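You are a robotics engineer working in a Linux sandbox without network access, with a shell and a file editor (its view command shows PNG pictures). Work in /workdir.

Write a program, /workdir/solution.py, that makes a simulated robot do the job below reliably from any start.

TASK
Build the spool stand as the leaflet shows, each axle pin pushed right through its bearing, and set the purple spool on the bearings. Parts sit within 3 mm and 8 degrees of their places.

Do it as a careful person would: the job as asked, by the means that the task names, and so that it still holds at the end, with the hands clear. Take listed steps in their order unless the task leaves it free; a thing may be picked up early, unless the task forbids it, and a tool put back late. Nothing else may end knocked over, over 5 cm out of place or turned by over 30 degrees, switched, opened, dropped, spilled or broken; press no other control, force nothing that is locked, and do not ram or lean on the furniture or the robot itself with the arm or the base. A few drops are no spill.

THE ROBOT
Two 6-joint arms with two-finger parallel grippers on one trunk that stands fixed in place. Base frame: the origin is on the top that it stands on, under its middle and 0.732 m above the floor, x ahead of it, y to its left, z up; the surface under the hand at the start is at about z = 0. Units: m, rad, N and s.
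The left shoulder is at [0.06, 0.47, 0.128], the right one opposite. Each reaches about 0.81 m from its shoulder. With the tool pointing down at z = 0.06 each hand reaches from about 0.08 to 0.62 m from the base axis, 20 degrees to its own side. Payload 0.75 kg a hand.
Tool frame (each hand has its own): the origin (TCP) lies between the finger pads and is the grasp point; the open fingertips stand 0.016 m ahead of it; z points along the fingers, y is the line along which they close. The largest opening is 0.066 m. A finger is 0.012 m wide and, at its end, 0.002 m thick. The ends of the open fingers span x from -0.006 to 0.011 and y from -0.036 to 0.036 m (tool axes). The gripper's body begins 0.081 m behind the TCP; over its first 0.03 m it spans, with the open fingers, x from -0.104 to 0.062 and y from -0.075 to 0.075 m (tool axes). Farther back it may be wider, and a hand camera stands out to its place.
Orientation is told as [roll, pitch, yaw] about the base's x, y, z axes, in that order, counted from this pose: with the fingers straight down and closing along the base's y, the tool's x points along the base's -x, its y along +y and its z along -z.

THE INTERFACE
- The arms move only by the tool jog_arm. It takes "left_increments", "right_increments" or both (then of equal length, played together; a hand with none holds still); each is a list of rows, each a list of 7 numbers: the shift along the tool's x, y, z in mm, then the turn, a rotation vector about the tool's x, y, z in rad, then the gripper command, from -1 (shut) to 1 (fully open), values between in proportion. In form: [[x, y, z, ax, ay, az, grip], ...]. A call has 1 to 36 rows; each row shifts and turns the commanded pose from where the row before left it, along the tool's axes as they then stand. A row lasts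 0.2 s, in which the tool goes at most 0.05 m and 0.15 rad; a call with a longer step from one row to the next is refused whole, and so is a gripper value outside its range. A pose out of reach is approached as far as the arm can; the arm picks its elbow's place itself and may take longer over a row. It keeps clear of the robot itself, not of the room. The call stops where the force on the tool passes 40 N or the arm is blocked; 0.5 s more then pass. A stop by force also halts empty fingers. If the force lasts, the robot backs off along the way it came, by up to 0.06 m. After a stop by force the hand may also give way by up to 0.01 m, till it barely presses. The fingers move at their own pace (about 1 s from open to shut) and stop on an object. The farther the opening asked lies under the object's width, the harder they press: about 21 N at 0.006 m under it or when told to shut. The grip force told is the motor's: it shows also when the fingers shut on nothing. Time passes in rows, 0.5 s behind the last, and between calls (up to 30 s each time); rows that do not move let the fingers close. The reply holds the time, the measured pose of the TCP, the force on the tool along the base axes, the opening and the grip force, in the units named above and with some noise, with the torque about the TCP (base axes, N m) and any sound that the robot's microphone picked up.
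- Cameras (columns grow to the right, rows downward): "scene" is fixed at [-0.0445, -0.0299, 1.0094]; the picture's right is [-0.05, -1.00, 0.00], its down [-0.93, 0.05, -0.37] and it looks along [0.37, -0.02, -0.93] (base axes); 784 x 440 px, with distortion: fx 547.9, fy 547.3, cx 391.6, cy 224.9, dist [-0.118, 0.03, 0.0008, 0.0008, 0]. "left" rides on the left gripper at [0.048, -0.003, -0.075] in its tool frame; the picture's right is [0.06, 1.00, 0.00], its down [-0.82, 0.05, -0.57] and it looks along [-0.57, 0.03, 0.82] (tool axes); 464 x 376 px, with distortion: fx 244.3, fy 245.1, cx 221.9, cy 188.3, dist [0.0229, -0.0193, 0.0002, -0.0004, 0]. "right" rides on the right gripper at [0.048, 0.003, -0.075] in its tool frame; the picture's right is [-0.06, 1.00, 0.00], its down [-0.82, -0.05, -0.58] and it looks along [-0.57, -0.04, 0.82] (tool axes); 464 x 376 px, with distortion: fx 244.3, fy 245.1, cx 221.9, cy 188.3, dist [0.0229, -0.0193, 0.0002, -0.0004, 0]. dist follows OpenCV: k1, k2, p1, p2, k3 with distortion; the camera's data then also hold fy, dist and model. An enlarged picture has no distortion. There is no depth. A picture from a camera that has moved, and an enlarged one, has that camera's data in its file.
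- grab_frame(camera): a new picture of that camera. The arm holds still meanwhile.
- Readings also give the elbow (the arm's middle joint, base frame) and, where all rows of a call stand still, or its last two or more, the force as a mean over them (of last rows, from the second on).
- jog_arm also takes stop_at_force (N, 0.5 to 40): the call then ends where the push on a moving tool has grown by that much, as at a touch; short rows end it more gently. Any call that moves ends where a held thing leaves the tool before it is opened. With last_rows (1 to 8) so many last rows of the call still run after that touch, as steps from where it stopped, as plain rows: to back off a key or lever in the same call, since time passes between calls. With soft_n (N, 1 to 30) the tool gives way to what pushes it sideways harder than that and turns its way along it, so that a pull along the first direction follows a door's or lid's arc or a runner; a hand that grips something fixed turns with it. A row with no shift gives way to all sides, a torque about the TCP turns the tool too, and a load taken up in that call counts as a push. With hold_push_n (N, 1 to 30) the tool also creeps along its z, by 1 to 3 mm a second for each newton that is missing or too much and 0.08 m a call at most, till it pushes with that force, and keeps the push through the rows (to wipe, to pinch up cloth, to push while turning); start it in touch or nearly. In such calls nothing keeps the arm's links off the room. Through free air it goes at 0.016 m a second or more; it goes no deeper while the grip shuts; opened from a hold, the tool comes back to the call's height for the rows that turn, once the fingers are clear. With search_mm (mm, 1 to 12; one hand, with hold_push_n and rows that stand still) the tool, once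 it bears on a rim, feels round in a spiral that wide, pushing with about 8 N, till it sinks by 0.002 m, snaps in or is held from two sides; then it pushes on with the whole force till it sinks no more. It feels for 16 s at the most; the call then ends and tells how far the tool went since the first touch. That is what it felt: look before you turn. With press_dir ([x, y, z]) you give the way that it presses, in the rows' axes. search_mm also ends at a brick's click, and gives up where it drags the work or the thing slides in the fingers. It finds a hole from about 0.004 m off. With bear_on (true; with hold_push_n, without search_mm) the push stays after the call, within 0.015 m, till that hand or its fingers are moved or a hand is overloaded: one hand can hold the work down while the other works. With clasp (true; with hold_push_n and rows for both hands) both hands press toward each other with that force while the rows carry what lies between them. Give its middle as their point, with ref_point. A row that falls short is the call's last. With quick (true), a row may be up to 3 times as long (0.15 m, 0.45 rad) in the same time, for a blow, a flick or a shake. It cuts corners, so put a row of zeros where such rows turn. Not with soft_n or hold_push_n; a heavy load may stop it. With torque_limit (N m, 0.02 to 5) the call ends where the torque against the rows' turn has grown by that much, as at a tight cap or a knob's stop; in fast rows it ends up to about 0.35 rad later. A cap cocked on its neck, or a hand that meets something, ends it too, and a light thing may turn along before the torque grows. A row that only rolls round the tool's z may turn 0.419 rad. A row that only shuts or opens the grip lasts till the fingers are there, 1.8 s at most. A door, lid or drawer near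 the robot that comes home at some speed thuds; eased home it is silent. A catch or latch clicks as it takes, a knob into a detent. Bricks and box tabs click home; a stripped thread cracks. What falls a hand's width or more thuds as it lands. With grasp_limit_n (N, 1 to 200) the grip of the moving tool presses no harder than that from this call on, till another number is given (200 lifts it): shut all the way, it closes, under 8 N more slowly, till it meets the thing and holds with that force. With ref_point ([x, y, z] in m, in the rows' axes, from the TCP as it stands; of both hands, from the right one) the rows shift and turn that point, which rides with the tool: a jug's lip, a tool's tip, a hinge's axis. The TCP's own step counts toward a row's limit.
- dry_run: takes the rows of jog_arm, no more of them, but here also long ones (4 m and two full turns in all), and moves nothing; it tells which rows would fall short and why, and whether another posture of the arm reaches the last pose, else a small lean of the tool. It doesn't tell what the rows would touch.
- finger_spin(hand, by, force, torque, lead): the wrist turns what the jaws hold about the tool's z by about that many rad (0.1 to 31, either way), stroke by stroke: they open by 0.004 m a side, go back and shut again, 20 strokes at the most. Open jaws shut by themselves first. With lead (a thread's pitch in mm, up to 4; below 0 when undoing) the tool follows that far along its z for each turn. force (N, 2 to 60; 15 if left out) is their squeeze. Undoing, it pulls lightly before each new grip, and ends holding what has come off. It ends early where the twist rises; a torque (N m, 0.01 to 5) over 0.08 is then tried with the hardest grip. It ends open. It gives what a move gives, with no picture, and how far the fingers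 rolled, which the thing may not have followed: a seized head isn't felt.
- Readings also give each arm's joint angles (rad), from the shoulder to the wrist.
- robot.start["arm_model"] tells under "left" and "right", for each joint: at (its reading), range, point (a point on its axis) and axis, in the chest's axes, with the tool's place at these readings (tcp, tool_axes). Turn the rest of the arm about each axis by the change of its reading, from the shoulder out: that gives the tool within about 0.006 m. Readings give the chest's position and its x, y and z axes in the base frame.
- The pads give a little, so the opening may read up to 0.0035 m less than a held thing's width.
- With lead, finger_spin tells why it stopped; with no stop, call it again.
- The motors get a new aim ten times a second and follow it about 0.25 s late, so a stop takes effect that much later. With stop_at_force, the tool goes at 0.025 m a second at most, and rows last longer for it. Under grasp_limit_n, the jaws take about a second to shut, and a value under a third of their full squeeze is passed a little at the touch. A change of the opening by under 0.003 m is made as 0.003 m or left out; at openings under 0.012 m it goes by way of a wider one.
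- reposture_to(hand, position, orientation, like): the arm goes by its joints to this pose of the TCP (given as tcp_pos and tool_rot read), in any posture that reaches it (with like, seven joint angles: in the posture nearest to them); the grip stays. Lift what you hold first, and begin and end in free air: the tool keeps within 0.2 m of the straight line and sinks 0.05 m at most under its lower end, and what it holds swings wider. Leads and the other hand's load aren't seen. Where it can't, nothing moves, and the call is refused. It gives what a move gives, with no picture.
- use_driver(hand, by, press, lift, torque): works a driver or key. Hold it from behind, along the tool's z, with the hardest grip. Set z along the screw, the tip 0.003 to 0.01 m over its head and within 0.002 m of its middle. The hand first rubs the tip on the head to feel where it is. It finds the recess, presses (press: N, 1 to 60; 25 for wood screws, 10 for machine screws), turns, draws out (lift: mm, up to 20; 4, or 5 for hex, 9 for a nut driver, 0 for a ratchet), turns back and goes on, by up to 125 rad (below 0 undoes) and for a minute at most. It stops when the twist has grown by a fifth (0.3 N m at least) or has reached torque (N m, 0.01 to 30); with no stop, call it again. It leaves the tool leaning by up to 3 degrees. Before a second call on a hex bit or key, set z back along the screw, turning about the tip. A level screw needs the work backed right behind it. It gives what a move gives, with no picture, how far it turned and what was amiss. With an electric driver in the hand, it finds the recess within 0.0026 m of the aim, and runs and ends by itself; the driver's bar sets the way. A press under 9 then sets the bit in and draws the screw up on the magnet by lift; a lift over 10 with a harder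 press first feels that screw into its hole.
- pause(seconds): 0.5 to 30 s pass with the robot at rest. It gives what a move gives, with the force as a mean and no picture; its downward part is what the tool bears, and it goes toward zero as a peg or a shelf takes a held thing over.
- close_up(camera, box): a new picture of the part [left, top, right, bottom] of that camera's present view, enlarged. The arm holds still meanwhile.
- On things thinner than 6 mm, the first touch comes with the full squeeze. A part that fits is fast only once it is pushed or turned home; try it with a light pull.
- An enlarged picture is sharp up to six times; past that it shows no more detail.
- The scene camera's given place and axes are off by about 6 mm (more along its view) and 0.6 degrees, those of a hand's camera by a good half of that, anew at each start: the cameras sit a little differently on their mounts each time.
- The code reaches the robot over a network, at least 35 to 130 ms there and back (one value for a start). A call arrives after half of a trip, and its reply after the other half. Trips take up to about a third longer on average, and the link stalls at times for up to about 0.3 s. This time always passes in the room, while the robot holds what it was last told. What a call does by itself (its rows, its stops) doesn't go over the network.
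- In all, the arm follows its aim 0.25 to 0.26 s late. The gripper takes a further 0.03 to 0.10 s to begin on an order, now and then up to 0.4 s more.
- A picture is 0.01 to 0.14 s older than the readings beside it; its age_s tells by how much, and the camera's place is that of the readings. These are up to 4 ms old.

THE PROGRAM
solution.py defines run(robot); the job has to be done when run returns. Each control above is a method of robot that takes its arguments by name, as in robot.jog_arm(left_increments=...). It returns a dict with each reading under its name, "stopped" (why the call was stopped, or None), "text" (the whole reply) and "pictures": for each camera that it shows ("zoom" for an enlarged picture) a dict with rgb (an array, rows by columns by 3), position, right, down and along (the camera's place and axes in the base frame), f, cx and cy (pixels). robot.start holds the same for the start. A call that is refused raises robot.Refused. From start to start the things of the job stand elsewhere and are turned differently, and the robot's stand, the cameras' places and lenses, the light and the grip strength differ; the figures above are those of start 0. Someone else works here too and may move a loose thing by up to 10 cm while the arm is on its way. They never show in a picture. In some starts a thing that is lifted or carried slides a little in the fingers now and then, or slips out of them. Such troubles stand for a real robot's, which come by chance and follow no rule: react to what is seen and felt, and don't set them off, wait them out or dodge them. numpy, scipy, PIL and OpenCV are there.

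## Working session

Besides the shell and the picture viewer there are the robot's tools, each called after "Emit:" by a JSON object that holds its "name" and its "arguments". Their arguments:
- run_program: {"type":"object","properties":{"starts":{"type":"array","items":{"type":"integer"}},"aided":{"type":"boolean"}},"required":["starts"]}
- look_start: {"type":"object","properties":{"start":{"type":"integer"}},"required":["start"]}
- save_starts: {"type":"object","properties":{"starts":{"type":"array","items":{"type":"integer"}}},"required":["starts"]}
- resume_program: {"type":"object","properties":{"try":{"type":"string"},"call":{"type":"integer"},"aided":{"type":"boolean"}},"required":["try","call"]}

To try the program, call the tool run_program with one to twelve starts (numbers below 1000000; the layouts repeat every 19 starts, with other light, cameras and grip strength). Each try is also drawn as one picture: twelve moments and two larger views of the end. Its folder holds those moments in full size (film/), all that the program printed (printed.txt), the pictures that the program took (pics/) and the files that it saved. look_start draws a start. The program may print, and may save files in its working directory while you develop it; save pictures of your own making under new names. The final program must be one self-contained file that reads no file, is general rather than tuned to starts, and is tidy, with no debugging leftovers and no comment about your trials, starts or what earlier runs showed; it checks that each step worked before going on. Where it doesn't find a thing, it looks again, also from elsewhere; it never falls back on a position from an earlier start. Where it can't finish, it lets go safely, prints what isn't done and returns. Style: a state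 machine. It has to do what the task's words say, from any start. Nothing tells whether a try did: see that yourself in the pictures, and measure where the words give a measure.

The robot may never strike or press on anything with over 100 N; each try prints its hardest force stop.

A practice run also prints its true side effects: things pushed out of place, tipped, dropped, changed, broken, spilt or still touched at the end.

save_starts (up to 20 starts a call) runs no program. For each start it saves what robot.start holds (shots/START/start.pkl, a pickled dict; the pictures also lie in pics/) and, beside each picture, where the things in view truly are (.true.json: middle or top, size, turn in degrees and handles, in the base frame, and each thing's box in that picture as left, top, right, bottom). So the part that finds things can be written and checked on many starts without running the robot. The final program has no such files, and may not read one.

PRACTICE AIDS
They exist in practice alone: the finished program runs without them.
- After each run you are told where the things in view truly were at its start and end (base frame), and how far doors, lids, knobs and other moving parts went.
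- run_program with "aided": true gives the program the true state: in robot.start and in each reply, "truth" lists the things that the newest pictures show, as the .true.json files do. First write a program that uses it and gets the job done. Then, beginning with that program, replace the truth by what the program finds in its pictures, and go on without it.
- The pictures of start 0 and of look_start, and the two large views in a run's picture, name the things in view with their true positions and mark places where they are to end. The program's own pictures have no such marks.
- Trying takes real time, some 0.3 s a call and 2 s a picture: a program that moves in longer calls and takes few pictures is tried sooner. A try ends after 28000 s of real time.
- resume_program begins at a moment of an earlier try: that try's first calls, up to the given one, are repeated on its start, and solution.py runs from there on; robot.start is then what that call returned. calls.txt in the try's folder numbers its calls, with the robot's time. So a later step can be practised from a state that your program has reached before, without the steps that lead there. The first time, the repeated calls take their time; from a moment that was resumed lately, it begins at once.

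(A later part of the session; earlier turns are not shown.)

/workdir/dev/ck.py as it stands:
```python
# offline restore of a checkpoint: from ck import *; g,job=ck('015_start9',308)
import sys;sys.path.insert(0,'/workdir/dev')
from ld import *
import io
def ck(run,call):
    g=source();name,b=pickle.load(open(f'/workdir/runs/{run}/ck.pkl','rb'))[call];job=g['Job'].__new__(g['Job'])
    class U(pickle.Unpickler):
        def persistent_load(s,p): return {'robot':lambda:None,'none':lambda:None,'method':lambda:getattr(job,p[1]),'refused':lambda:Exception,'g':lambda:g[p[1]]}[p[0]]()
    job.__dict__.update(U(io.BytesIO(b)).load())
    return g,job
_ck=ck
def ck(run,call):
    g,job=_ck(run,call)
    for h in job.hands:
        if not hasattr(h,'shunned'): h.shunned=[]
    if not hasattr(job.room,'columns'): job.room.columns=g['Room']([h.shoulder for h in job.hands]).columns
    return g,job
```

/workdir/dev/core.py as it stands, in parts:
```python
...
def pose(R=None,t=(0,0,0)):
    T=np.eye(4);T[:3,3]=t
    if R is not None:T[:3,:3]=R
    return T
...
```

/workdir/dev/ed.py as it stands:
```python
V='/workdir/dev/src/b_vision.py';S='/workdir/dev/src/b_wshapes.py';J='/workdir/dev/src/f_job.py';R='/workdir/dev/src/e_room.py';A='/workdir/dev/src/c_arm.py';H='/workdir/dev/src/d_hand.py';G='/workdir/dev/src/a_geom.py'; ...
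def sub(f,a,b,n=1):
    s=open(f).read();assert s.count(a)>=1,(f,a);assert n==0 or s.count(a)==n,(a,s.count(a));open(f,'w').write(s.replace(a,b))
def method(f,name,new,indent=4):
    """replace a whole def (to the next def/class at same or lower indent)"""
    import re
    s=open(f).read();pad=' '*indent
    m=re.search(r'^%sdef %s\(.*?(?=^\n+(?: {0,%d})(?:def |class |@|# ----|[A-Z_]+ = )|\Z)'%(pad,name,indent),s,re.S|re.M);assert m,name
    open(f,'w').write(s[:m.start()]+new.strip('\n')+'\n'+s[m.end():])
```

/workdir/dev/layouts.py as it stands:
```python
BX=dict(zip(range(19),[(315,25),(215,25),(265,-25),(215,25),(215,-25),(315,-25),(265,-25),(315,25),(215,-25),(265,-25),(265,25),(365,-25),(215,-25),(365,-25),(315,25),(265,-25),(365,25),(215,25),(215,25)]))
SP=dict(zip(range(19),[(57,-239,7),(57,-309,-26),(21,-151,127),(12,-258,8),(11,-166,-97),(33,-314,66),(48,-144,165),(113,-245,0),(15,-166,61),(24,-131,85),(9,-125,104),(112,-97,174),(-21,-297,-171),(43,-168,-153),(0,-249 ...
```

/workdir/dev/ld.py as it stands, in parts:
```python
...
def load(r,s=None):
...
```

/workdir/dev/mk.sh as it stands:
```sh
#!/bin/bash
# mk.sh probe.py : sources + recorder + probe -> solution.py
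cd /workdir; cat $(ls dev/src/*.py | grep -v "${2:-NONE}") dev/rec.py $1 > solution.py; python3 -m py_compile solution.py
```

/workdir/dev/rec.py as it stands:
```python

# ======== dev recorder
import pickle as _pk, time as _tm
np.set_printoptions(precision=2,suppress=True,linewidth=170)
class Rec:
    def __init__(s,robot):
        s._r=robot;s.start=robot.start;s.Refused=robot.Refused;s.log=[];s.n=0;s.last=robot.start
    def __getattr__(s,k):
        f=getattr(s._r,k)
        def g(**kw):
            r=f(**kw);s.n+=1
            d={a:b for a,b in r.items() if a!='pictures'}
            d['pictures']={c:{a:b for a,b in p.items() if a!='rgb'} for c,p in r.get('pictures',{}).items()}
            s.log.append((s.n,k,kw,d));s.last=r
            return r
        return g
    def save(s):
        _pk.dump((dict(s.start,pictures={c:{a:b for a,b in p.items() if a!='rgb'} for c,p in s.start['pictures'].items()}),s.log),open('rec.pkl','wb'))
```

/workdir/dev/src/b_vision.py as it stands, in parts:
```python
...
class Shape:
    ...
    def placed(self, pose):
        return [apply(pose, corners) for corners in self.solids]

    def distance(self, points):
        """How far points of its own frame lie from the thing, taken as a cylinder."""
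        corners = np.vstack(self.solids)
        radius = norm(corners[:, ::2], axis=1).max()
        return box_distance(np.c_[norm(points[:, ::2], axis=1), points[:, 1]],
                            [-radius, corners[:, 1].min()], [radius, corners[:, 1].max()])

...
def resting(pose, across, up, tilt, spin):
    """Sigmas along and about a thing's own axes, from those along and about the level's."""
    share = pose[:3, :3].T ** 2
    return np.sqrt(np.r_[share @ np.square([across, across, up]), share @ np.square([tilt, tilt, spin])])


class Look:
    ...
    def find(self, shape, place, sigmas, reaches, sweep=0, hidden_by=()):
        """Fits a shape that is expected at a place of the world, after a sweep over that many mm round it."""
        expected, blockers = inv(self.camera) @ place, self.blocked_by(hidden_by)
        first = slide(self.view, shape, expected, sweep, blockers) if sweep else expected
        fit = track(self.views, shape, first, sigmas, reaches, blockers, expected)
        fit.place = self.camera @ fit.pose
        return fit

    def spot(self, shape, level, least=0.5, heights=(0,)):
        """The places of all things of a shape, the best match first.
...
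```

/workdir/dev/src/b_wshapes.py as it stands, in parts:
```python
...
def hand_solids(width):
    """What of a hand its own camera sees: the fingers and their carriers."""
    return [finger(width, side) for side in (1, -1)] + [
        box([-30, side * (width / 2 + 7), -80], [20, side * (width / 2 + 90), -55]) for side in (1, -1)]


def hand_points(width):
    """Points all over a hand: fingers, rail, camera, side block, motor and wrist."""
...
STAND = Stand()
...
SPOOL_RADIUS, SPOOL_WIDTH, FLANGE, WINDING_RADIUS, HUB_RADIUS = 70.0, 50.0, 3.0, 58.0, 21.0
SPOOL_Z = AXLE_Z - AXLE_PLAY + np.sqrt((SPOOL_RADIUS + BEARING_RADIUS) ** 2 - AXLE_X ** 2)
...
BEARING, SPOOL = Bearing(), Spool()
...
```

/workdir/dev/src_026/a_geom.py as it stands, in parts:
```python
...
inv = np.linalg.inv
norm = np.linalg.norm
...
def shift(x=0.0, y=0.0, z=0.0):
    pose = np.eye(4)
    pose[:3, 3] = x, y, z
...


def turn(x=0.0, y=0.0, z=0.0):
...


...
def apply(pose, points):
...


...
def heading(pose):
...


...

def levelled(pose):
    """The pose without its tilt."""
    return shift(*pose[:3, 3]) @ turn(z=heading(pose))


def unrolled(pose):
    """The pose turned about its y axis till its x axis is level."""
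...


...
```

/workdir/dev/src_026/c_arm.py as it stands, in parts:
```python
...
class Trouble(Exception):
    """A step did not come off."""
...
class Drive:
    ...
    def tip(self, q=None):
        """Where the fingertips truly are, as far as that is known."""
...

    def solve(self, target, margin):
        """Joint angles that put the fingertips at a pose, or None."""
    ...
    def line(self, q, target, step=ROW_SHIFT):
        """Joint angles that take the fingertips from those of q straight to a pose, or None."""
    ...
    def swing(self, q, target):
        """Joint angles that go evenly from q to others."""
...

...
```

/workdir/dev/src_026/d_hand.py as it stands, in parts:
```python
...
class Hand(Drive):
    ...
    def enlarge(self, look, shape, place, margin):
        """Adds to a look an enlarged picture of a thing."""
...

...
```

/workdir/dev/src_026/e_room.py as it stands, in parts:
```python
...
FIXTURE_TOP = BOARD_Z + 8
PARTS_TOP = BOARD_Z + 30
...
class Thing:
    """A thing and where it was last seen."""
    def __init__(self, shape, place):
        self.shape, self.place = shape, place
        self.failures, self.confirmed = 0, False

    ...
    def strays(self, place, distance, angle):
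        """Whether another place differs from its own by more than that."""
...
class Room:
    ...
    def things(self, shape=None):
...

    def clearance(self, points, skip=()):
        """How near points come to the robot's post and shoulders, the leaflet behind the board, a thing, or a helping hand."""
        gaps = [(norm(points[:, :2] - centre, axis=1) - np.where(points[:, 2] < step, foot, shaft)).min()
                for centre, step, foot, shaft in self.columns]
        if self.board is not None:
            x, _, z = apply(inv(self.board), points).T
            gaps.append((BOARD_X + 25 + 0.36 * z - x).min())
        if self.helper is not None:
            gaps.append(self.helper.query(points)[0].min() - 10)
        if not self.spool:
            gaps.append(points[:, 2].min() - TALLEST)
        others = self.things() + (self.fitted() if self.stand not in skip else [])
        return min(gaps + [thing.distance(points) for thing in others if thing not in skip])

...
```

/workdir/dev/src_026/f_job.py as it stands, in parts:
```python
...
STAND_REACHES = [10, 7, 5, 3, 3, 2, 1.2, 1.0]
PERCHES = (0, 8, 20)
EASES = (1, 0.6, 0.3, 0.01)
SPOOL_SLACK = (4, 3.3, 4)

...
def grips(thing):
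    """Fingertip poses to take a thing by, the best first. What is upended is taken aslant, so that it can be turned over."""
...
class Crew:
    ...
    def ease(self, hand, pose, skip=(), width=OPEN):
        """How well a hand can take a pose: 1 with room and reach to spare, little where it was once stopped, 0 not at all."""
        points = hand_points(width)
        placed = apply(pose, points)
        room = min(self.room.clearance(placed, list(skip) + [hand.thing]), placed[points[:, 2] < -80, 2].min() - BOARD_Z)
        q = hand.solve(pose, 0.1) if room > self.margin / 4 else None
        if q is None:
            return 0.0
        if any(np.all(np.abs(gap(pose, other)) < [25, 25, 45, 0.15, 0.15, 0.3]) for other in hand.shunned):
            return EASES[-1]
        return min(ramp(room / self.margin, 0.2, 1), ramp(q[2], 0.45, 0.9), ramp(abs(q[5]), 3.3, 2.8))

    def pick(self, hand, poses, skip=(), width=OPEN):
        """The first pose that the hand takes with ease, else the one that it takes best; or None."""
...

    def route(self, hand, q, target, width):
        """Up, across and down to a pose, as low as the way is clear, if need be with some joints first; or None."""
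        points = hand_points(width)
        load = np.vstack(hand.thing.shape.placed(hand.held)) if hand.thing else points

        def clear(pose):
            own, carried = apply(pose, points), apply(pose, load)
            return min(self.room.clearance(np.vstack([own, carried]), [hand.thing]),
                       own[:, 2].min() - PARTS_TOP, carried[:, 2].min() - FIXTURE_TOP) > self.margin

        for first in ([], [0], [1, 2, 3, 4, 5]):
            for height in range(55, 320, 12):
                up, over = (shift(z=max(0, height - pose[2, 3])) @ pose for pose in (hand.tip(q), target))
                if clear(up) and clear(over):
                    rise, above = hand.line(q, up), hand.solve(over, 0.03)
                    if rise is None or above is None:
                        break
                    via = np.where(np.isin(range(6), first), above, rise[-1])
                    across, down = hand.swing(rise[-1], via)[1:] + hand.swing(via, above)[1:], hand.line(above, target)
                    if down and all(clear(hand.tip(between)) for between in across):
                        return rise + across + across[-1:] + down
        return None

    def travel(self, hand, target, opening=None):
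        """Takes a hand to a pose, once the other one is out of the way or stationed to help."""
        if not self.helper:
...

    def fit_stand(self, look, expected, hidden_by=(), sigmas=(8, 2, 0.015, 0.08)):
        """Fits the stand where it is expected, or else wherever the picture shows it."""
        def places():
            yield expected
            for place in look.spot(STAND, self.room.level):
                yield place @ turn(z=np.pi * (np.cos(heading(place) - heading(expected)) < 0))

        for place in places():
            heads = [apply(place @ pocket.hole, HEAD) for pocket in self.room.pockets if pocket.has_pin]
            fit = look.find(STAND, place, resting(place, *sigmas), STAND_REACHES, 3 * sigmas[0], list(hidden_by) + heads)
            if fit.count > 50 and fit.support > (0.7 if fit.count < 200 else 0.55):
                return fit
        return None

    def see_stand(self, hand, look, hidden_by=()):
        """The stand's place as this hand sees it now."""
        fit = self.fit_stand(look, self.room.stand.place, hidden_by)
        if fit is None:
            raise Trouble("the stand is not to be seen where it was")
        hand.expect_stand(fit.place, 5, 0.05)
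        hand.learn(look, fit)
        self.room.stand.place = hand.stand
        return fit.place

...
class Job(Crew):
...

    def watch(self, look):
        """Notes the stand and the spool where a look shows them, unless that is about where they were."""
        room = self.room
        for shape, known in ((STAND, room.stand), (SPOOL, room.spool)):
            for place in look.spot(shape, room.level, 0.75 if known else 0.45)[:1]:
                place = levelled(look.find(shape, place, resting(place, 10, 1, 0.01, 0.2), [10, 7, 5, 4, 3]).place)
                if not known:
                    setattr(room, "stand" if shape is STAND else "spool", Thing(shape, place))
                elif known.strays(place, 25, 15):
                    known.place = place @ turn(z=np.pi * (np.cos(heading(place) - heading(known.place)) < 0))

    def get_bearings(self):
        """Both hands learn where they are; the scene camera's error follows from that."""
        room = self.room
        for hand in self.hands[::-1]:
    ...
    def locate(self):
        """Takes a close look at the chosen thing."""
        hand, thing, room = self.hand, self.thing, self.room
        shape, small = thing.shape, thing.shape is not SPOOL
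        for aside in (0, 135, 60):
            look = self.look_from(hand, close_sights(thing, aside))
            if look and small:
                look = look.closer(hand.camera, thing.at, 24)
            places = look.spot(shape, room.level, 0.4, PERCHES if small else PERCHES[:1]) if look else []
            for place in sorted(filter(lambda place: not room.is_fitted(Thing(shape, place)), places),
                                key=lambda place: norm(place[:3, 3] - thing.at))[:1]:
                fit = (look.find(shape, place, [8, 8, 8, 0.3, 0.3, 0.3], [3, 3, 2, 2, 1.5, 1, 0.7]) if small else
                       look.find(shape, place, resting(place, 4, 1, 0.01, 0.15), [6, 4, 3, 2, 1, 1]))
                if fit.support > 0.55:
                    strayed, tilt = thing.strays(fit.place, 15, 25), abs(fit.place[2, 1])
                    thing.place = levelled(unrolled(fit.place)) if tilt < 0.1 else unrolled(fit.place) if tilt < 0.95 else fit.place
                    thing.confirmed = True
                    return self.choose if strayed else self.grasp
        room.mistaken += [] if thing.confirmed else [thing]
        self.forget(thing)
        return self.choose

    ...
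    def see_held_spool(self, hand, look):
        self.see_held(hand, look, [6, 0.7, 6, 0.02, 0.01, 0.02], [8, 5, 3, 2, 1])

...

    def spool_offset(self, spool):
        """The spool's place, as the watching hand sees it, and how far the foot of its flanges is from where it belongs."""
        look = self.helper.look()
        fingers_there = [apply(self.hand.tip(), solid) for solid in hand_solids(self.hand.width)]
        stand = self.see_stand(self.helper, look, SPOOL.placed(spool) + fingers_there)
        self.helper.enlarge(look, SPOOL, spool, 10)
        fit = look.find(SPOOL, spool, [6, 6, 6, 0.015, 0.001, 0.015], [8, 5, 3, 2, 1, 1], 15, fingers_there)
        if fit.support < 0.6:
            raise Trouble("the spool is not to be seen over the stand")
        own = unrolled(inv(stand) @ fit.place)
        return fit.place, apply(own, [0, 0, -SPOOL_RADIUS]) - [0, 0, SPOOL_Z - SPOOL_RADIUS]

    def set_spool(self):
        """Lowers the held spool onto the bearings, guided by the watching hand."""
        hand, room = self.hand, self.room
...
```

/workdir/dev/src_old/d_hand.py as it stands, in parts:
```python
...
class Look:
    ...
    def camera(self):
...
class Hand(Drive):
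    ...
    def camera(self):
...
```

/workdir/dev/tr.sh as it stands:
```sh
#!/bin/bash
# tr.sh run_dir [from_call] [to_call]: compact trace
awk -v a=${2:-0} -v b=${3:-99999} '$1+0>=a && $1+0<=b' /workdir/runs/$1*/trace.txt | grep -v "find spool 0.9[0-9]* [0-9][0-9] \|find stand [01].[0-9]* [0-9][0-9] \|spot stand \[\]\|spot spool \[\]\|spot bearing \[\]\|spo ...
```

```bash
cd /workdir; awk '$1+0>=382 && $1+0<=388' runs/025_start12/trace.txt | cut -c1-200; cat > /tmp/t.py <<'X'
import sys;sys.path.insert(0,'/workdir/dev')
from ck import *
for run,call in(('025_start4',151),('025_start4',180),('025_start17',339)):
    d=f'/workdir/runs/{run}';C=pickle.load(open(d+'/ck.pkl','rb'));print(C[call][0])
    g,job=ck(run,call);globals().update(g)
    hand,thing=job.hand,job.thing;width,opening,height=thing.handling
    poses=[thing.place@job.pin_grip] if job.goal==job.hold_stand else grips(thing)
    grip=job.pick(hand,poses,[thing],opening);print('goal',job.goal.__name__,'ease',job.ease(hand,grip,[thing],opening),'q',hand.q,'->',hand.solve(grip,0.),hand.solve(shift(z=height)@grip,0))
    print(hand.chain.limits.T)
    t=shift(z=height)@grip;pts=hand_points(66)
    for h in range(55,200,24):
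        over=shift(z=max(0,h-t[2,3]))@t;up=shift(z=max(0,h-hand.tip()[2,3]))@hand.tip()
        print(h,'clear over',round(job.room.clearance(apply(over,pts)),1),round(job.room.clearance(apply(over,hand_points(32))),1),'up',round(job.room.clearance(apply(up,pts)),1),hand.solve(over,.03))
X
export OMP_NUM_THREADS=1; python3 /tmp/t.py; python3 - <<'X'
import sys;sys.path.insert(0,'/workdir/dev')
from ld import *
st,log,P=load(25,17)
for e in log:
    if e[0] in(340,): print(e[1],len(e[2].get('left_increments',[])),e[3]['text'][:900])
X
```

```text
382    spot stand []
382    find spool 0.93 40 at [236.8 -49.7  79.1  -0.1  -0.   -2.3] moved [ 1.6 -1.9  0.1 -0.1 -0.  -2.3]
382 ASSIGN right t 
382 LOCATE right t 
384    find spool 0.62 55 at [223.1 -22.9  79.    0.    0.   -0.9] moved [ 2.5 -2.   0.   0.   0.  -0.9]
384 CHOOSE right t 
385    spot stand []
385    find spool 0.93 40 at [236.8 -49.7  79.1  -0.1  -0.   -2.2] moved [ 2.  -2.2  0.1 -0.1 -0.  -2.2]
385 ASSIGN right t 
385 LOCATE right t 
387    find spool 0.61 54 at [223.4 -22.9  79.    0.   -0.   -0.9] moved [ 2.8 -2.2  0.   0.  -0.  -0.9]
387 CHOOSE right t 
388    spot stand []
388    find spool 0.93 40 at [236.8 -49.7  79.1  -0.1  -0.   -2.2] moved [ 1.6 -2.   0.1 -0.1 -0.  -2.2]
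388 ASSIGN right t 
388 LOCATE right t 
grasp
goal hold_stand ease 0.2450425605818665 q [1.22 0.74 1.02 0.37 1.25 1.95] -> [ 1.38  1.02  0.56  0.04  1.58 -1.72] [ 1.38  1.02  0.47  0.04  1.66 -1.72]
[[-3.05 -1.82  0.03 -3.05 -1.83 -3.05]
 [ 3.05  1.22  3.11  3.05  2.2   3.05]]
55 clear over 17.2 29.1 up 38.6 None
79 clear over 39.9 46.3 up 55.9 None
103 clear over 62.3 62.3 up 75.2 None
127 clear over 62.3 62.3 up 96.7 None
151 clear over 62.3 62.3 up 98.1 None
175 clear over 62.3 62.3 up 98.1 None
199 clear over 62.3 62.3 up 98.1 None
grasp
goal hold_stand ease 0.8363167446994169 q [1.31 0.42 1.59 0.34 0.9  2.23] -> [1.42 0.63 1.29 0.04 1.24 2.5 ] [1.42 0.6  1.26 0.04 1.29 2.5 ]
[[-3.05 -1.82  0.03 -3.05 -1.83 -3.05]
 [ 3.05  1.22  3.11  3.05  2.2   3.05]]
55 clear over 8.7 8.7 up 28.0 [1.42 0.58 1.22 0.04 1.35 2.5 ]
79 clear over 8.7 8.7 up 28.0 [1.42 0.57 1.17 0.04 1.41 2.5 ]
103 clear over 8.7 8.7 up 28.0 [1.42 0.55 1.12 0.04 1.49 2.5 ]
127 clear over 8.7 8.7 up 28.0 [1.42 0.55 1.05 0.04 1.56 2.5 ]
151 clear over 8.7 8.7 up 28.0 [1.42 0.55 0.96 0.04 1.64 2.5 ]
175 clear over 8.7 8.7 up 28.0 [1.42 0.56 0.86 0.04 1.73 2.5 ]
199 clear over 8.7 8.7 up 28.0 [1.42 0.59 0.73 0.04 1.83 2.5 ]
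grasp
goal hold_stand ease 0.9855885428928773 q [ 0.67 -0.15  2.39  0.21  1.21  0.53] -> [ 1.37 -0.37  2.74 -0.52  0.78 -1.44] [ 1.37 -0.45  2.7  -0.46  0.89 -1.51]
[[-3.05 -1.82  0.03 -3.05 -1.83 -3.05]
 [ 3.05  1.22  3.11  3.05  2.2   3.05]]
55 clear over 9.9 9.9 up 39.7 [ 1.37 -0.52  2.66 -0.43  0.98 -1.57]
79 clear over 9.9 9.9 up 59.9 [ 1.37 -0.57  2.6  -0.4   1.09 -1.62]
103 clear over 12.3 12.3 up 71.3 [ 1.37 -0.62  2.54 -0.38  1.19 -1.67]
127 clear over 20.7 35.3 up 73.7 [ 1.37 -0.65  2.48 -0.37  1.28 -1.7 ]
151 clear over 45.6 49.9 up 77.1 [ 1.37 -0.67  2.4  -0.36  1.36 -1.74]
175 clear over 49.9 49.9 up 79.6 [ 1.37 -0.68  2.33 -0.36  1.44 -1.77]
199 clear over 49.9 49.9 up 109.2 [ 1.37 -0.68  2.25 -0.35  1.52 -1.79]
jog_arm 32 t: 587.6
left_tcp_pos: [0.1612, 0.3195, 0.0534]
left_tool_rot: [-0.031, 0.356, 3.093]
left_wrist_force: [-0.9, -2.1, 7.3]
left_ft_torque: [0.14, 0.04, 0.11]
left_width: 0.0321
left_grasp_force: 0.0
left_joint angles: [1.368, -0.468, 0.0, 2.691, -0.454, 0.909, -1.538]
left_elbow: [0.044, 0.55, 0.423]
left hand out of reach, approached as far as the arm can: row 30 (row 30: the arm would meet the robot's body; short by 0.004 m and 0.0 rad)
right_tcp_pos: [0.275, -0.4903, 0.2494]
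right_tool_rot: [-0.012, 0.03, -0.007]
right_wrist_force: [-1.3, 0.2, 0.3]
right_ft_torque: [0.0, -0.01, -0.02]
right_width: 0.0657
right_grasp_force: 0.0
right_joint angles: [-0.082, -0.45, 0.0, 1.937, -0.014, 1.684, -0.077]
right_elbow: [-0.017, -0.4639, 0.424]
left joints allow a turn about the tool's z of: [1.396, -4.538]
chest position: [0.0, 0.0001, 0.1279]
chest axes: [[1.0, 0.0, 0.0], [0.0, 1.0, 0.0], [0.0,
```

```bash
cd /workdir; cat > /tmp/e.py <<'X'
import sys;sys.path.insert(0,'/workdir/dev')
from ed import *
# spool measuring
method(J,'spool_offset','''
    def spool_offset(self, spool):
        """The spool's place, as the watching hand sees it, and how far the foot of its flanges is from where it belongs."""
        watcher, look = self.helper, self.helper.look()
        fingers_there = [apply(self.hand.tip(), solid) for solid in hand_solids(self.hand.width)]
        watcher.enlarge(look, STAND, self.room.stand.place, 10)
        watcher.enlarge(look, SPOOL, spool, 10)
        fit = look.find(SPOOL, spool, [6, 6, 6, 0.03, 0.001, 0.03], SPOOL_REACHES, 15, fingers_there)
        if fit.support < 0.55:
            raise Trouble("the spool is not to be seen over the stand")
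        stand = self.see_stand(watcher, look, SPOOL.placed(fit.place) + fingers_there)
        spool = look.camera @ fit.pose
        return spool, apply(unrolled(inv(stand) @ spool), [0, 0, -SPOOL_RADIUS]) - [0, 0, SPOOL_Z - SPOOL_RADIUS]
''')
sub(J,'SPOOL_SLACK = (4, 3.3, 4)','SPOOL_SLACK = (4, 3.8, 3.3)')
sub(J,'PERCHES = ','SPOOL_REACHES = [8, 5, 3, 2.5, 2, 1.5, 1, 1]\nPERCHES = ')
sub(J,'''        fit = self.fit_stand(look, self.room.stand.place, hidden_by)
        if fit is None:''','''        far = max(1, norm(look.camera[:3, 3] - self.room.stand.at) / 150)
        fit = self.fit_stand(look, self.room.stand.place, hidden_by, (8, 2 * far, 0.015 * far, 0.08))
        if fit is None:''')
sub(J,'''def fit_stand(self, look, expected, hidden_by=(), sigmas=(8, 2, 0.015, 0.08)):''','''def fit_stand(self, look, expected, hidden_by, sigmas):''')
sub(J,'''[6, 0.7, 6, 0.02, 0.01, 0.02], [8, 5, 3, 2, 1])''','''[6, 0.7, 6, 0.02, 0.01, 0.02], SPOOL_REACHES)''')
sub(J,'''look.spot(shape, room.level, 0.4, PERCHES if small else PERCHES[:1]) if look''','''look.spot(shape, room.level, 0.4, PERCHES) if look''')
sub(J,'''resting(place, 4, 1, 0.01, 0.15), [6, 4, 3, 2, 1, 1]))''','''resting(place, 6, 6, 0.03, 0.15), SPOOL_REACHES))''')
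method(J,'watch','''
    def watch(self, look):
        """Notes the stand and the spool where a look shows them, unless that is about where they are known or were seen before."""
        room = self.room
        for shape, known in ((STAND, room.stand), (SPOOL, room.spool)):
            for place in look.spot(shape, room.level, 0.75 if known else 0.45)[:1]:
                seen = Thing(shape, levelled(look.find(shape, place, resting(place, 10, 1, 0.01, 0.2), [10, 7, 5, 4, 3]).place))
                if not known:
                    setattr(room, "stand" if shape is STAND else "spool", seen)
                    continue
                if seen.strays(known.place, 25, 15) and seen.strays(known.glimpsed, 12, 8):
                    known.place = seen.place @ turn(z=np.pi * (np.cos(heading(seen.place) - heading(known.place)) < 0))
                known.glimpsed = seen.place
''')
sub(R,'''        self.shape, self.place = shape, place
''','''        self.shape, self.place, self.glimpsed = shape, place, place
''')
# routes
sub(R,'''    def clearance(self, points, skip=()):
        """How near points come to the robot's post and shoulders, the leaflet behind the board, a thing, or a helping hand."""''','''    def clearance(self, points, skip=(), berth=0):
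        """How near points come to the robot's post and shoulders, the leaflet, a helping hand, or a thing and its berth."""''')
sub(R,'''[thing.distance(points) for thing in others''','''[thing.distance(points) - berth for thing in others''')
method(J,'route','''
    def route(self, hand, q, target, width):
        """Up, across and down to a pose, as low as gives things a wide berth, if need be with some joints first; or None."""
        points = hand_points(width)
        load = np.vstack(hand.thing.shape.placed(hand.held)) if hand.thing else points

        def clear(pose):
            own, carried = apply(pose, points), apply(pose, load)
            return (min(own[:, 2].min() - PARTS_TOP, carried[:, 2].min() - FIXTURE_TOP) > self.margin
                    and self.room.clearance(np.vstack([own, carried]), [hand.thing], berth) > least)

        rooms = ((self.margin, 15), (self.margin, 0), (self.margin / 5, self.margin * 4 / 5))
        for (least, berth), first in itertools.product(rooms, ([], [0], [1, 2, 3, 4, 5])):
            for height in range(LOWEST_WAY, 320, 12):
                up, over = raised(hand.tip(q), height), raised(target, height)
                if clear(up) and clear(over):
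                    rise, above = hand.line(q, up), hand.solve(over, 0.03)
                    if rise is None or above is None:
                        break
                    via = np.where(np.isin(range(6), first), above, rise[-1])
                    across, down = hand.swing(rise[-1], via)[1:] + hand.swing(via, above)[1:], hand.line(above, target)
                    if down and all(clear(hand.tip(between)) for between in across):
                        return rise + across + across[-1:] + down
        return None
''')
sub(J,'PERCHES = ','LOWEST_WAY = 55\nPERCHES = ')
sub(G,'''def levelled(pose):''','''def raised(pose, height):
    """The pose lifted to a height, unless it is higher already."""
    return shift(z=max(0, height - pose[2, 3])) @ pose


def levelled(pose):''')
sub(J,'''        if q is None:
            return 0.0
''','''        if q is None or (q[2] < 0.9 and hand.solve(raised(pose, LOWEST_WAY + 12), 0.05) is None):
            return 0.0
''')
X
python3 /tmp/e.py; cat >> dev/ck.py <<'X'
_ck2=ck
def ck(run,call):
    g,job=_ck2(run,call)
    for t in job.room.things()+[h.thing for h in job.hands if h.thing]:
        if not hasattr(t,'glimpsed'): t.glimpsed=t.place
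    return g,job
X
cat dev/t_plan.py; cat > /tmp/t.py <<'X'
import sys,time;sys.path.insert(0,'/workdir/dev')
from ck import *
for run,call in(('025_start4',151),('025_start4',180),('025_start17',339)):
    g,job=ck(run,call);globals().update(g)
    hand,thing=job.hand,job.thing;width,opening,height=thing.handling
    poses=[thing.place@job.pin_grip] if job.goal==job.hold_stand else grips(thing)
    grip=job.pick(hand,poses,[thing],opening)
    if grip is None: print('none');continue
    t=time.time();r=job.route(hand,hand.q,shift(z=height)@grip,66);print(r and len(r),time.time()-t)
X
export OMP_NUM_THREADS=1; python3 /tmp/t.py
```

```text
from ck import *
from layouts import *
import time
g,job=ck('022_start0',420);globals().update({k:v for k,v in g.items() if k[0]!='_'})
room=job.room;room.loose=[];room.helper=job.helper=None
for h in job.hands: h.take(None,None)
for i in range(19):
    bx,by=BX[i];sx,sy,a=SP[i];t=time.time()
    room.stand.place=shift(bx,by,9);room.board=shift(bx+10,by,9);room.spool.place=shift(bx+sx,by+sy,79)@turn(z=rad(a-90));room.cradle=None
    for p in room.pockets: p.has_pin=p.pin_home=False
    way=job.spool_in_the_way()
    if way: room.spool.place=shift(bx+30,by-230,79)
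    out=[]
    for j,p in enumerate(room.pockets):
        f=job.fitting(p);p.has_pin=True
        out.append('-' if not f else f"{f[0].name[0]}{[k for k,G in enumerate(PIN_GRIPS) if G is f[1]][0]}h{[k for k,G in enumerate(holds(p)) if np.allclose(G,f[2])][0]} e{job.ease(f[0],room.stand.place@p.hole@f[1],[room.stand],26):.1f}")
    print(i,bx,by,way,out,round(time.time()-t,1))
none
7 0.3669619560241699
30 0.04881644248962402
```

```bash
cd /workdir; dev/mk.sh dev/dbg.py
```

```text
(no output)
```

Emit:
{"name": "run_program", "arguments": {"starts": [0,15,16,18,12,22,27,25]}}

```text
start 0: the program ran to its end; ended at 595 s after 342 calls; force stops 0; side effects: none; picture: runs/027_start0/film.png
truly, at the start (base frame, m): ball bearing middle [0.384, 0.315, 0.02], turned 0.0 degrees; axle pin middle [0.271, 0.315, 0.017], turned -90.0 degrees; ball bearing middle [0.384, 0.267, 0.02], turned 0.0 degrees; axle pin middle [0.271, 0.263, 0.017], turned -90.0 degrees; ball bearing middle [0.384, 0.219, 0.02], turned 0.0 degrees; axle pin middle [0.271, 0.211, 0.017], turned -90.0 degrees; ball bearing middle [0.384, 0.171, 0.02], turned 0.0 degrees; axle pin middle [0.271, 0.159, 0.017], turned -90.0 degrees; small filament spool middle [0.372, -0.214, 0.079], turned 7.0 degrees; stand base middle [0.315, 0.025, 0.022], turned -90.0 degrees; stand kit board middle [0.325, 0.025, 0.009], turned -90.0 degrees
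truly, at the end (base frame, m): ball bearing middle [0.281, 0.048, 0.026], turned -180.0 degrees; axle pin middle [0.281, 0.055, 0.026], turned -179.0 degrees; ball bearing middle [0.354, 0.049, 0.026], turned -178.0 degrees; axle pin middle [0.354, 0.056, 0.026], turned -179.0 degrees; axle pin middle [0.282, -0.005, 0.026], turned 1.0 degrees; axle pin middle [0.355, -0.004, 0.026], turned 1.0 degrees; small filament spool middle [0.318, 0.025, 0.098], turned 91.0 degrees
The stand is built and the spool is on it.
calls 342

start 15: the program ran to its end; ended at 626 s after 367 calls; force stops 0; side effects: none; picture: runs/027_start15/film.png
truly, at the start (base frame, m): ball bearing middle [0.333, 0.265, 0.02], turned 0.0 degrees; axle pin middle [0.221, 0.265, 0.017], turned -90.0 degrees; ball bearing middle [0.333, 0.217, 0.02], turned 0.0 degrees; axle pin middle [0.221, 0.213, 0.017], turned -90.0 degrees; ball bearing middle [0.333, 0.169, 0.02], turned 0.0 degrees; axle pin middle [0.221, 0.161, 0.017], turned -90.0 degrees; ball bearing middle [0.334, 0.121, 0.02], turned 0.0 degrees; axle pin middle [0.221, 0.109, 0.017], turned -90.0 degrees; small filament spool middle [0.266, -0.231, 0.079], turned -21.0 degrees; stand base middle [0.265, -0.025, 0.022], turned -90.0 degrees; stand kit board middle [0.275, -0.025, 0.009], turned -90.0 degrees; spool stand leaflet middle [0.54, -0.043, 0.133], turned -91.0 degrees
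truly, at the end (base frame, m): ball bearing middle [0.229, -0.004, 0.026], turned -2.0 degrees; axle pin middle [0.23, 0.003, 0.026], turned 179.0 degrees; ball bearing middle [0.303, -0.004, 0.026], turned -1.0 degrees; axle pin middle [0.303, 0.002, 0.026], turned 179.0 degrees; ball bearing middle [0.229, -0.05, 0.026], turned 180.0 degrees; axle pin middle [0.229, -0.057, 0.026], turned -1.0 degrees; small filament spool middle [0.265, -0.028, 0.098], turned -91.0 degrees
The stand is built and the spool is on it.
calls 367

start 16: the program ran to its end; ended at 702 s after 403 calls; force stops 0; side effects: none; picture: runs/027_start16/film.png
truly, at the start (base frame, m): ball bearing middle [0.434, 0.315, 0.02], turned 0.0 degrees; axle pin middle [0.321, 0.315, 0.017], turned -90.0 degrees; ball bearing middle [0.434, 0.267, 0.02], turned 0.0 degrees; axle pin middle [0.321, 0.263, 0.017], turned -90.0 degrees; ball bearing middle [0.434, 0.219, 0.02], turned 0.0 degrees; axle pin middle [0.321, 0.211, 0.017], turned -90.0 degrees; ball bearing middle [0.434, 0.171, 0.02], turned 0.0 degrees; axle pin middle [0.321, 0.159, 0.017], turned -90.0 degrees; small filament spool middle [0.378, -0.242, 0.079], turned -161.0 degrees; stand base middle [0.365, 0.025, 0.022], turned -90.0 degrees; stand kit board middle [0.375, 0.025, 0.009], turned -90.0 degrees; spool stand leaflet middle [0.635, 0.041, 0.133], turned -90.0 degrees
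truly, at the end (base frame, m): ball bearing middle [0.33, 0.049, 0.026], turned 0.0 degrees; axle pin middle [0.33, 0.056, 0.026], turned -179.0 degrees; ball bearing middle [0.403, 0.05, 0.026], turned 1.0 degrees; axle pin middle [0.403, 0.057, 0.026], turned -179.0 degrees; ball bearing middle [0.331, 0.002, 0.026], turned 2.0 degrees; axle pin middle [0.331, -0.005, 0.026], turned 1.0 degrees; axle pin middle [0.404, -0.003, 0.026], turned 1.0 degrees; small filament spool middle [0.367, 0.025, 0.098], turned 91.0 degrees
The stand is built and the spool is on it.
calls 403

start 18: the program ran to its end; ended at 617 s after 362 calls; force stops 0; side effects: none; picture: runs/027_start18/film.png
truly, at the start (base frame, m): ball bearing middle [0.284, 0.315, 0.02], turned 0.0 degrees; axle pin middle [0.171, 0.315, 0.017], turned -90.0 degrees; ball bearing middle [0.284, 0.267, 0.02], turned 0.0 degrees; axle pin middle [0.171, 0.263, 0.017], turned -90.0 degrees; ball bearing middle [0.284, 0.219, 0.02], turned 0.0 degrees; axle pin middle [0.171, 0.211, 0.017], turned -90.0 degrees; ball bearing middle [0.284, 0.171, 0.02], turned 0.0 degrees; axle pin middle [0.171, 0.159, 0.017], turned -90.0 degrees; small filament spool middle [0.32, -0.239, 0.079], turned -83.0 degrees; stand base middle [0.215, 0.025, 0.022], turned -90.0 degrees; stand kit board middle [0.225, 0.025, 0.009], turned -90.0 degrees; spool stand leaflet middle [0.494, 0.023, 0.133], turned -91.0 degrees
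truly, at the end (base frame, m): ball bearing middle [0.181, 0.048, 0.026], turned 0.0 degrees; axle pin middle [0.181, 0.055, 0.026], turned -179.0 degrees; ball bearing middle [0.181, 0.002, 0.026], turned 1.0 degrees; axle pin middle [0.253, 0.057, 0.026], turned -179.0 degrees; axle pin middle [0.181, -0.005, 0.026], turned 1.0 degrees; ball bearing middle [0.253, 0.05, 0.026], turned 1.0 degrees; small filament spool middle [0.217, 0.026, 0.098], turned -89.0 degrees
The stand is built and the spool is on it.
calls 362

start 12: the program ran to its end; ended at 563 s after 338 calls; force stops 0; side effects: none; picture: runs/027_start12/film.png
truly, at the start (base frame, m): ball bearing middle [0.284, 0.265, 0.02], turned 0.0 degrees; axle pin middle [0.171, 0.265, 0.017], turned -90.0 degrees; ball bearing middle [0.284, 0.217, 0.02], turned 0.0 degrees; axle pin middle [0.171, 0.213, 0.017], turned -90.0 degrees; ball bearing middle [0.284, 0.169, 0.02], turned 0.0 degrees; axle pin middle [0.171, 0.161, 0.017], turned -90.0 degrees; ball bearing middle [0.284, 0.121, 0.02], turned 0.0 degrees; axle pin middle [0.171, 0.109, 0.017], turned -90.0 degrees; small filament spool middle [0.194, -0.322, 0.079], turned -171.0 degrees; stand base middle [0.215, -0.025, 0.022], turned -90.0 degrees; stand kit board middle [0.225, -0.025, 0.009], turned -90.0 degrees; spool stand leaflet middle [0.498, -0.042, 0.133], turned -89.0 degrees
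truly, at the end (base frame, m): ball bearing middle [0.179, 0.0, 0.026], turned 179.0 degrees; axle pin middle [0.179, 0.007, 0.026], turned -180.0 degrees; ball bearing middle [0.252, 0.001, 0.026], turned 0.0 degrees; axle pin middle [0.252, 0.007, 0.026], turned -180.0 degrees; ball bearing middle [0.18, -0.047, 0.026], turned 1.0 degrees; axle pin middle [0.18, -0.054, 0.026], turned 0.0 degrees; small filament spool middle [0.216, -0.025, 0.098], turned -90.0 degrees
The stand is built and the spool is on it.
calls 338

start 22: the program ran to its end; ended at 74 s after 49 calls; force stops 0; side effects: none; picture: runs/027_start22/film.png
truly, at the start (base frame, m): ball bearing middle [0.283, 0.315, 0.02], turned 0.0 degrees; axle pin middle [0.171, 0.315, 0.017], turned -90.0 degrees; ball bearing middle [0.283, 0.267, 0.02], turned 0.0 degrees; axle pin middle [0.171, 0.263, 0.017], turned -90.0 degrees; ball bearing middle [0.283, 0.219, 0.02], turned 0.0 degrees; axle pin middle [0.171, 0.211, 0.017], turned -90.0 degrees; ball bearing middle [0.283, 0.171, 0.02], turned 0.0 degrees; axle pin middle [0.171, 0.159, 0.017], turned -90.0 degrees; small filament spool middle [0.227, -0.233, 0.079], turned 8.0 degrees; stand base middle [0.215, 0.025, 0.022], turned -90.0 degrees; stand kit board middle [0.225, 0.025, 0.009], turned -90.0 degrees; spool stand leaflet middle [0.489, 0.025, 0.133], turned -90.0 degrees
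truly, at the end (base frame, m): ball bearing middle [0.283, 0.315, 0.02], turned 0.0 degrees; axle pin middle [0.171, 0.315, 0.017], turned -90.0 degrees; ball bearing middle [0.283, 0.267, 0.02], turned 0.0 degrees; axle pin middle [0.171, 0.263, 0.017], turned -90.0 degrees; ball bearing middle [0.283, 0.219, 0.02], turned 0.0 degrees; axle pin middle [0.171, 0.211, 0.017], turned -90.0 degrees; ball bearing middle [0.283, 0.171, 0.02], turned 0.0 degrees; axle pin middle [0.171, 0.159, 0.017], turned -90.0 degrees; small filament spool middle [0.227, -0.233, 0.079], turned 8.0 degrees; stand base middle [0.215, 0.025, 0.022], turned -90.0 degrees; stand kit board middle [0.225, 0.025, 0.009], turned -90.0 degrees; spool stand leaflet middle [0.489, 0.025, 0.133], turned -90.0 degrees
Trouble in search: the right hand stopped: stopped in row 4 (right hand): the arm was blocked; the commanded pose is now the measured one
Trouble in survey: the right hand stopped: stopped in row 4 (right hand): the arm was blocked (upper arm on something outside); the commanded pose is now the measured one
Trouble in survey: the right hand stopped: stopped in row 6 (right hand): the arm was blocked (upper arm on something outside); the commanded pose is now the measured one
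Trouble in survey: the right hand stopped: stopped in row 4 (right hand): the arm was blocked (upper arm on something outside); the commanded pose is now the measured one
Trouble in survey: the right hand stopped: stopped in row 4 (right hand): the arm was blocked (upper arm on something outside); the commanded pose is now the measured one
Trouble in survey: the right hand stopped: stopped in row 5 (right hand): the arm was blocked (upper arm on something outside); the commanded pose is now the measured one
Trouble in survey: the right hand stopped: stopped in row 5 (right hand): the arm was blocked; the commanded pose is now the measured one
The right hand stays where it is: the right hand stopped: stopped in row 5 (right hand): the arm was blocked; the commanded pose is now the measured one
Not done: 4 bearing(s), 4 pin(s), 1 spool not in place.
calls 49

start 27: the program ran to its end; ended at 696 s after 407 calls; force stops 0; side effects: none; picture: runs/027_start27/film.png
truly, at the start (base frame, m): ball bearing middle [0.284, 0.265, 0.02], turned 0.0 degrees; axle pin middle [0.171, 0.265, 0.017], turned -90.0 degrees; ball bearing middle [0.284, 0.217, 0.02], turned 0.0 degrees; axle pin middle [0.171, 0.213, 0.017], turned -90.0 degrees; ball bearing middle [0.284, 0.169, 0.02], turned 0.0 degrees; axle pin middle [0.171, 0.161, 0.017], turned -90.0 degrees; ball bearing middle [0.284, 0.121, 0.02], turned 0.0 degrees; axle pin middle [0.171, 0.109, 0.017], turned -90.0 degrees; small filament spool middle [0.23, -0.191, 0.079], turned 61.0 degrees; stand base middle [0.215, -0.025, 0.022], turned -90.0 degrees; stand kit board middle [0.225, -0.025, 0.009], turned -90.0 degrees; spool stand leaflet middle [0.491, 0.016, 0.133], turned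 -89.0 degrees
truly, at the end (base frame, m): axle pin middle [0.181, 0.009, 0.026], turned -180.0 degrees; ball bearing middle [0.181, 0.002, 0.026], turned 2.0 degrees; axle pin middle [0.254, 0.009, 0.026], turned -180.0 degrees; ball bearing middle [0.254, 0.002, 0.026], turned 0.0 degrees; axle pin middle [0.181, -0.052, 0.026], turned 0.0 degrees; ball bearing middle [0.181, -0.045, 0.026], turned 0.0 degrees; axle pin middle [0.254, -0.052, 0.026], turned 0.0 degrees; small filament spool middle [0.217, -0.022, 0.098], turned 90.0 degrees
Trouble in hold_stand: the right hand cannot reach [237. -64.  14.]
The stand is built and the spool is on it.
calls 407

start 25: the program ran to its end; ended at 657 s after 377 calls; force stops 0; side effects: none; picture: runs/027_start25/film.png
truly, at the start (base frame, m): ball bearing middle [0.334, 0.265, 0.02], turned 0.0 degrees; axle pin middle [0.221, 0.265, 0.017], turned -90.0 degrees; ball bearing middle [0.334, 0.217, 0.02], turned 0.0 degrees; axle pin middle [0.221, 0.213, 0.017], turned -90.0 degrees; ball bearing middle [0.334, 0.169, 0.02], turned 0.0 degrees; axle pin middle [0.221, 0.161, 0.017], turned -90.0 degrees; ball bearing middle [0.334, 0.121, 0.02], turned 0.0 degrees; axle pin middle [0.221, 0.109, 0.017], turned -90.0 degrees; small filament spool middle [0.313, -0.169, 0.079], turned 165.0 degrees; stand base middle [0.265, -0.025, 0.022], turned -90.0 degrees; spool stand leaflet middle [0.538, -0.01, 0.133], turned -90.0 degrees; stand kit board middle [0.275, -0.025, 0.009], turned -90.0 degrees
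truly, at the end (base frame, m): ball bearing middle [0.231, -0.002, 0.026], turned 0.0 degrees; axle pin middle [0.231, 0.005, 0.026], turned -180.0 degrees; ball bearing middle [0.231, -0.048, 0.026], turned 0.0 degrees; axle pin middle [0.304, 0.006, 0.026], turned -180.0 degrees; axle pin middle [0.231, -0.055, 0.026], turned 0.0 degrees; ball bearing middle [0.304, -0.001, 0.026], turned -1.0 degrees; small filament spool middle [0.267, -0.025, 0.098], turned 90.0 degrees
The stand is built and the spool is on it.
calls 377
```

```bash
cd /workdir; dev/tr.sh 027_start22 | head -70; python3 - <<'X'
import sys;sys.path.insert(0,'/workdir/dev')
from ld import *
st,log,P=load(27,22)
print({k:st[k] for k in st if 'right' in k or 'left' in k})
for e in log:
    if e[1] in('jog_arm','reposture_to') and e[0]<36:
        r=e[3];n='right' if 'right_increments' in e[2] or e[2].get('hand')=='right' else 'left'
        print(e[0],e[1],n,len(e[2].get(n+'_increments',[])),r[n+'_tcp_pos'],r[n+'_joint angles'],r[n+'_elbow'],r['stopped'])
X
```

```text
0 SURVEY None t 0.0
5 find_board 0.44396177 0
5 GET_BEARINGS None t 
7 find stand 0.99 561 at [212.6 33.4 9.8 1.7 0 -1.7] moved [-4.1 -5.1 0.8 1.7 -0 -1.9]
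8 find stand 0.86 1418 at [212.8 33.2 10 1.6 -0.9 -1.8] moved [0.2 -0.2 0.2 -0.1 -0.9 -0.1]
10 find stand 0.98 514 at [205.9 24.6 10.2 -0.5 0.3 -0.7] moved [2.5 -0.7 1.2 -0.5 0.3 -0.2]
11 find stand 0.98 1296 at [205.8 24.7 10.5 -0.4 0.1 -0.6] moved [-0 0.1 0.3 0.1 -0.2 0 ]
13 find stand 0.96 579 at [198.8 30.4 9.3 0.2 1.2 -0.6] moved [-1.8 1.4 0.3 0.2 1.2 0.2]
14 find stand 0.9 1420 at [199.3 30.2 9.3 0 0.7 -0.6] moved [0.5 -0.1 0 -0.2 -0.5 -0 ]
14 fingers True [-0.1 -0.9 -0.8 -0.1 -0.4 -0.3]
14 calibrated right [10 0 -6 -1 32 -13.] [204.9 28.2 9 0 0 -0.5]
17 find stand 0.96 606 at [217.4 33.9 7.7 1.2 -0.4 -3.1] moved [0.7 -4.6 -1.3 1.2 -0.4 -3.3]
18 find stand 0.96 1498 at [216.7 33.9 7.1 1.5 -2.2 -2.5] moved [-0.7 -0 -0.6 0.3 -1.8 0.6]
20 find stand 0.96 587 at [218.3 26.8 9.7 0.1 0.3 -0.3] moved [3.1 -1.3 0.7 0.1 0.3 -0.3]
21 find stand 0.95 1424 at [218.1 26.9 9.8 0.1 0.5 -0.3] moved [-0.2 0.1 0.1 -0 0.2 -0 ]
23 find stand 0.92 559 at [209.2 21.3 8.9 0.2 -0.1 0.4] moved [-2.6 -0.7 -0.1 0.2 -0.1 -0.1]
24 find stand 0.9 1202 at [209.2 21.4 8.9 0.2 -0.4 0.4] moved [0.1 0.1 0 0 -0.3 -0 ]
24 fingers True [-0.6 3 -4.8 0.3 -0.4 0.2]
24 calibrated left [-6 0 -8 33 -4 30.] [216.4 22.8 9 0 0 0.2]
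24 agreed left [-3 -3 -4 35 -4 22.] [214.3 23.4 9 0 0 -0.4]
24 agreed right [-10 -1 -4 2 34 -29.] [214.1 24.5 9 0 0 -0.8]
25 SEARCH None t 
27 rack [111.51 -262.55 9 ]
42 !! Trouble('the right hand stopped: stopped in row 4 (right hand): the arm was blocked; the commanded pose is now the measured one')
42 RECOVER None t 63.5
42 SURVEY None t 63.5
43 !! Trouble('the right hand stopped: stopped in row 4 (right hand): the arm was blocked (upper arm on something outside); the commanded pose is now the measured one')
43 RECOVER None t 64.9
43 SURVEY None t 64.9
44 !! Trouble('the right hand stopped: stopped in row 6 (right hand): the arm was blocked (upper arm on something outside); the commanded pose is now the measured one')
44 RECOVER None t 66.6
44 SURVEY None t 66.6
45 !! Trouble('the right hand stopped: stopped in row 4 (right hand): the arm was blocked (upper arm on something outside); the commanded pose is now the measured one')
45 RECOVER None t 68.0
45 SURVEY None t 68.0
46 !! Trouble('the right hand stopped: stopped in row 4 (right hand): the arm was blocked (upper arm on something outside); the commanded pose is now the measured one')
46 RECOVER None t 69.4
46 SURVEY None t 69.4
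47 !! Trouble('the right hand stopped: stopped in row 5 (right hand): the arm was blocked (upper arm on something outside); the commanded pose is now the measured one')
47 RECOVER None t 70.9
47 SURVEY None t 70.9
48 !! Trouble('the right hand stopped: stopped in row 5 (right hand): the arm was blocked; the commanded pose is now the measured one')
48 FINISH None t 72.3
{'left_tcp_pos': [0.3009, 0.3623, 0.278], 'left_tool_rot': [0.004, 0.007, -0.002], 'left_wrist_force': [0.3, -1.2, -0.1], 'left_ft_torque': [-0.02, 0.04, 0.01], 'left_width': 0.066, 'left_grasp_force': 0.1, 'left_joint angles': [0.421, -0.298, 0.0, 1.717, 0.0, 1.73, 0.419], 'left_elbow': [0.031, 0.483, 0.4321], 'right_tcp_pos': [0.2896, -0.0069, 0.2206], 'right_tool_rot': [-0.012, 0.007, 0.004], 'right_wrist_force': [1.2, 1.6, 1.3], 'right_ft_torque': [0.0, -0.07, -0.01], 'right_width': 0.066, 'right_grasp_force': 0.0, 'right_joint angles': [1.11, 0.684, 0.0, 0.555, 0.002, 1.916, 1.107], 'right_elbow': [0.1652, -0.2589, 0.323]}
1 jog_arm left 10 [0.284, 0.4888, 0.2554] [-0.089, -0.447, 0.0, 1.915, 0.007, 1.663, -0.094] [-0.0161, 0.4631, 0.4239] None
2 reposture_to left 0 [0.2836, 0.4895, 0.2552] [-0.089, -0.447, 0.0, 1.915, 0.003, 1.663, -0.094] [-0.0161, 0.4631, 0.4239] None
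3 jog_arm right 23 [0.2819, -0.492, 0.2535] [-0.117, -0.449, 0.0, 1.922, 0.019, 1.665, -0.113] [-0.0159, -0.461, 0.424] None
4 reposture_to right 0 [0.282, -0.4901, 0.2534] [-0.094, -0.449, 0.0, 1.922, 0.003, 1.665, -0.094] [-0.0158, -0.4629, 0.4239] None
6 jog_arm right 23 [0.2153, -0.008, 0.1431] [1.189, 0.234, 0.0, 1.597, 0.173, 0.96, 2.686] [0.108, -0.3519, 0.406] None
9 jog_arm right 19 [0.2151, 0.0427, 0.1144] [1.279, 0.656, 0.0, 0.967, -0.007, 1.489, 1.295] [0.1259, -0.2501, 0.3292] None
12 jog_arm right 19 [0.2273, 0.0023, 0.1198] [1.18, 0.286, 0.0, 1.609, 0.169, 0.869, 2.683] [0.114, -0.3389, 0.399] None
15 jog_arm right 24 [0.2862, -0.494, 0.2526] [-0.105, -0.443, 0.0, 1.922, -0.002, 1.644, -0.08] [-0.0149, -0.462, 0.4249] None
16 jog_arm left 20 [0.2191, 0.088, 0.1469] [1.093, 0.005, 0.0, 1.89, 0.223, 0.909, 2.557] [0.0879, 0.416, 0.428] None
19 jog_arm left 19 [0.2094, 0.0411, 0.115] [1.255, 0.374, 0.0, 1.435, -0.045, 1.346, 1.223] [0.1111, 0.3129, 0.386] None
22 jog_arm left 18 [0.2234, 0.048, 0.087] [1.197, 0.325, 0.0, 1.613, 0.012, 1.103, 2.705] [0.116, 0.3281, 0.3931] None
26 jog_arm left 23 [0.28, 0.497, 0.2519] [-0.091, -0.443, 0.0, 1.923, -0.035, 1.672, -0.117] [-0.015, 0.463, 0.4251] None
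30 jog_arm right 20 [0.0659, -0.1694, 0.117] [1.6, -0.033, 0.0, 1.997, -0.077, 1.311, 2.773] [0.059, -0.4198, 0.4299] None
```

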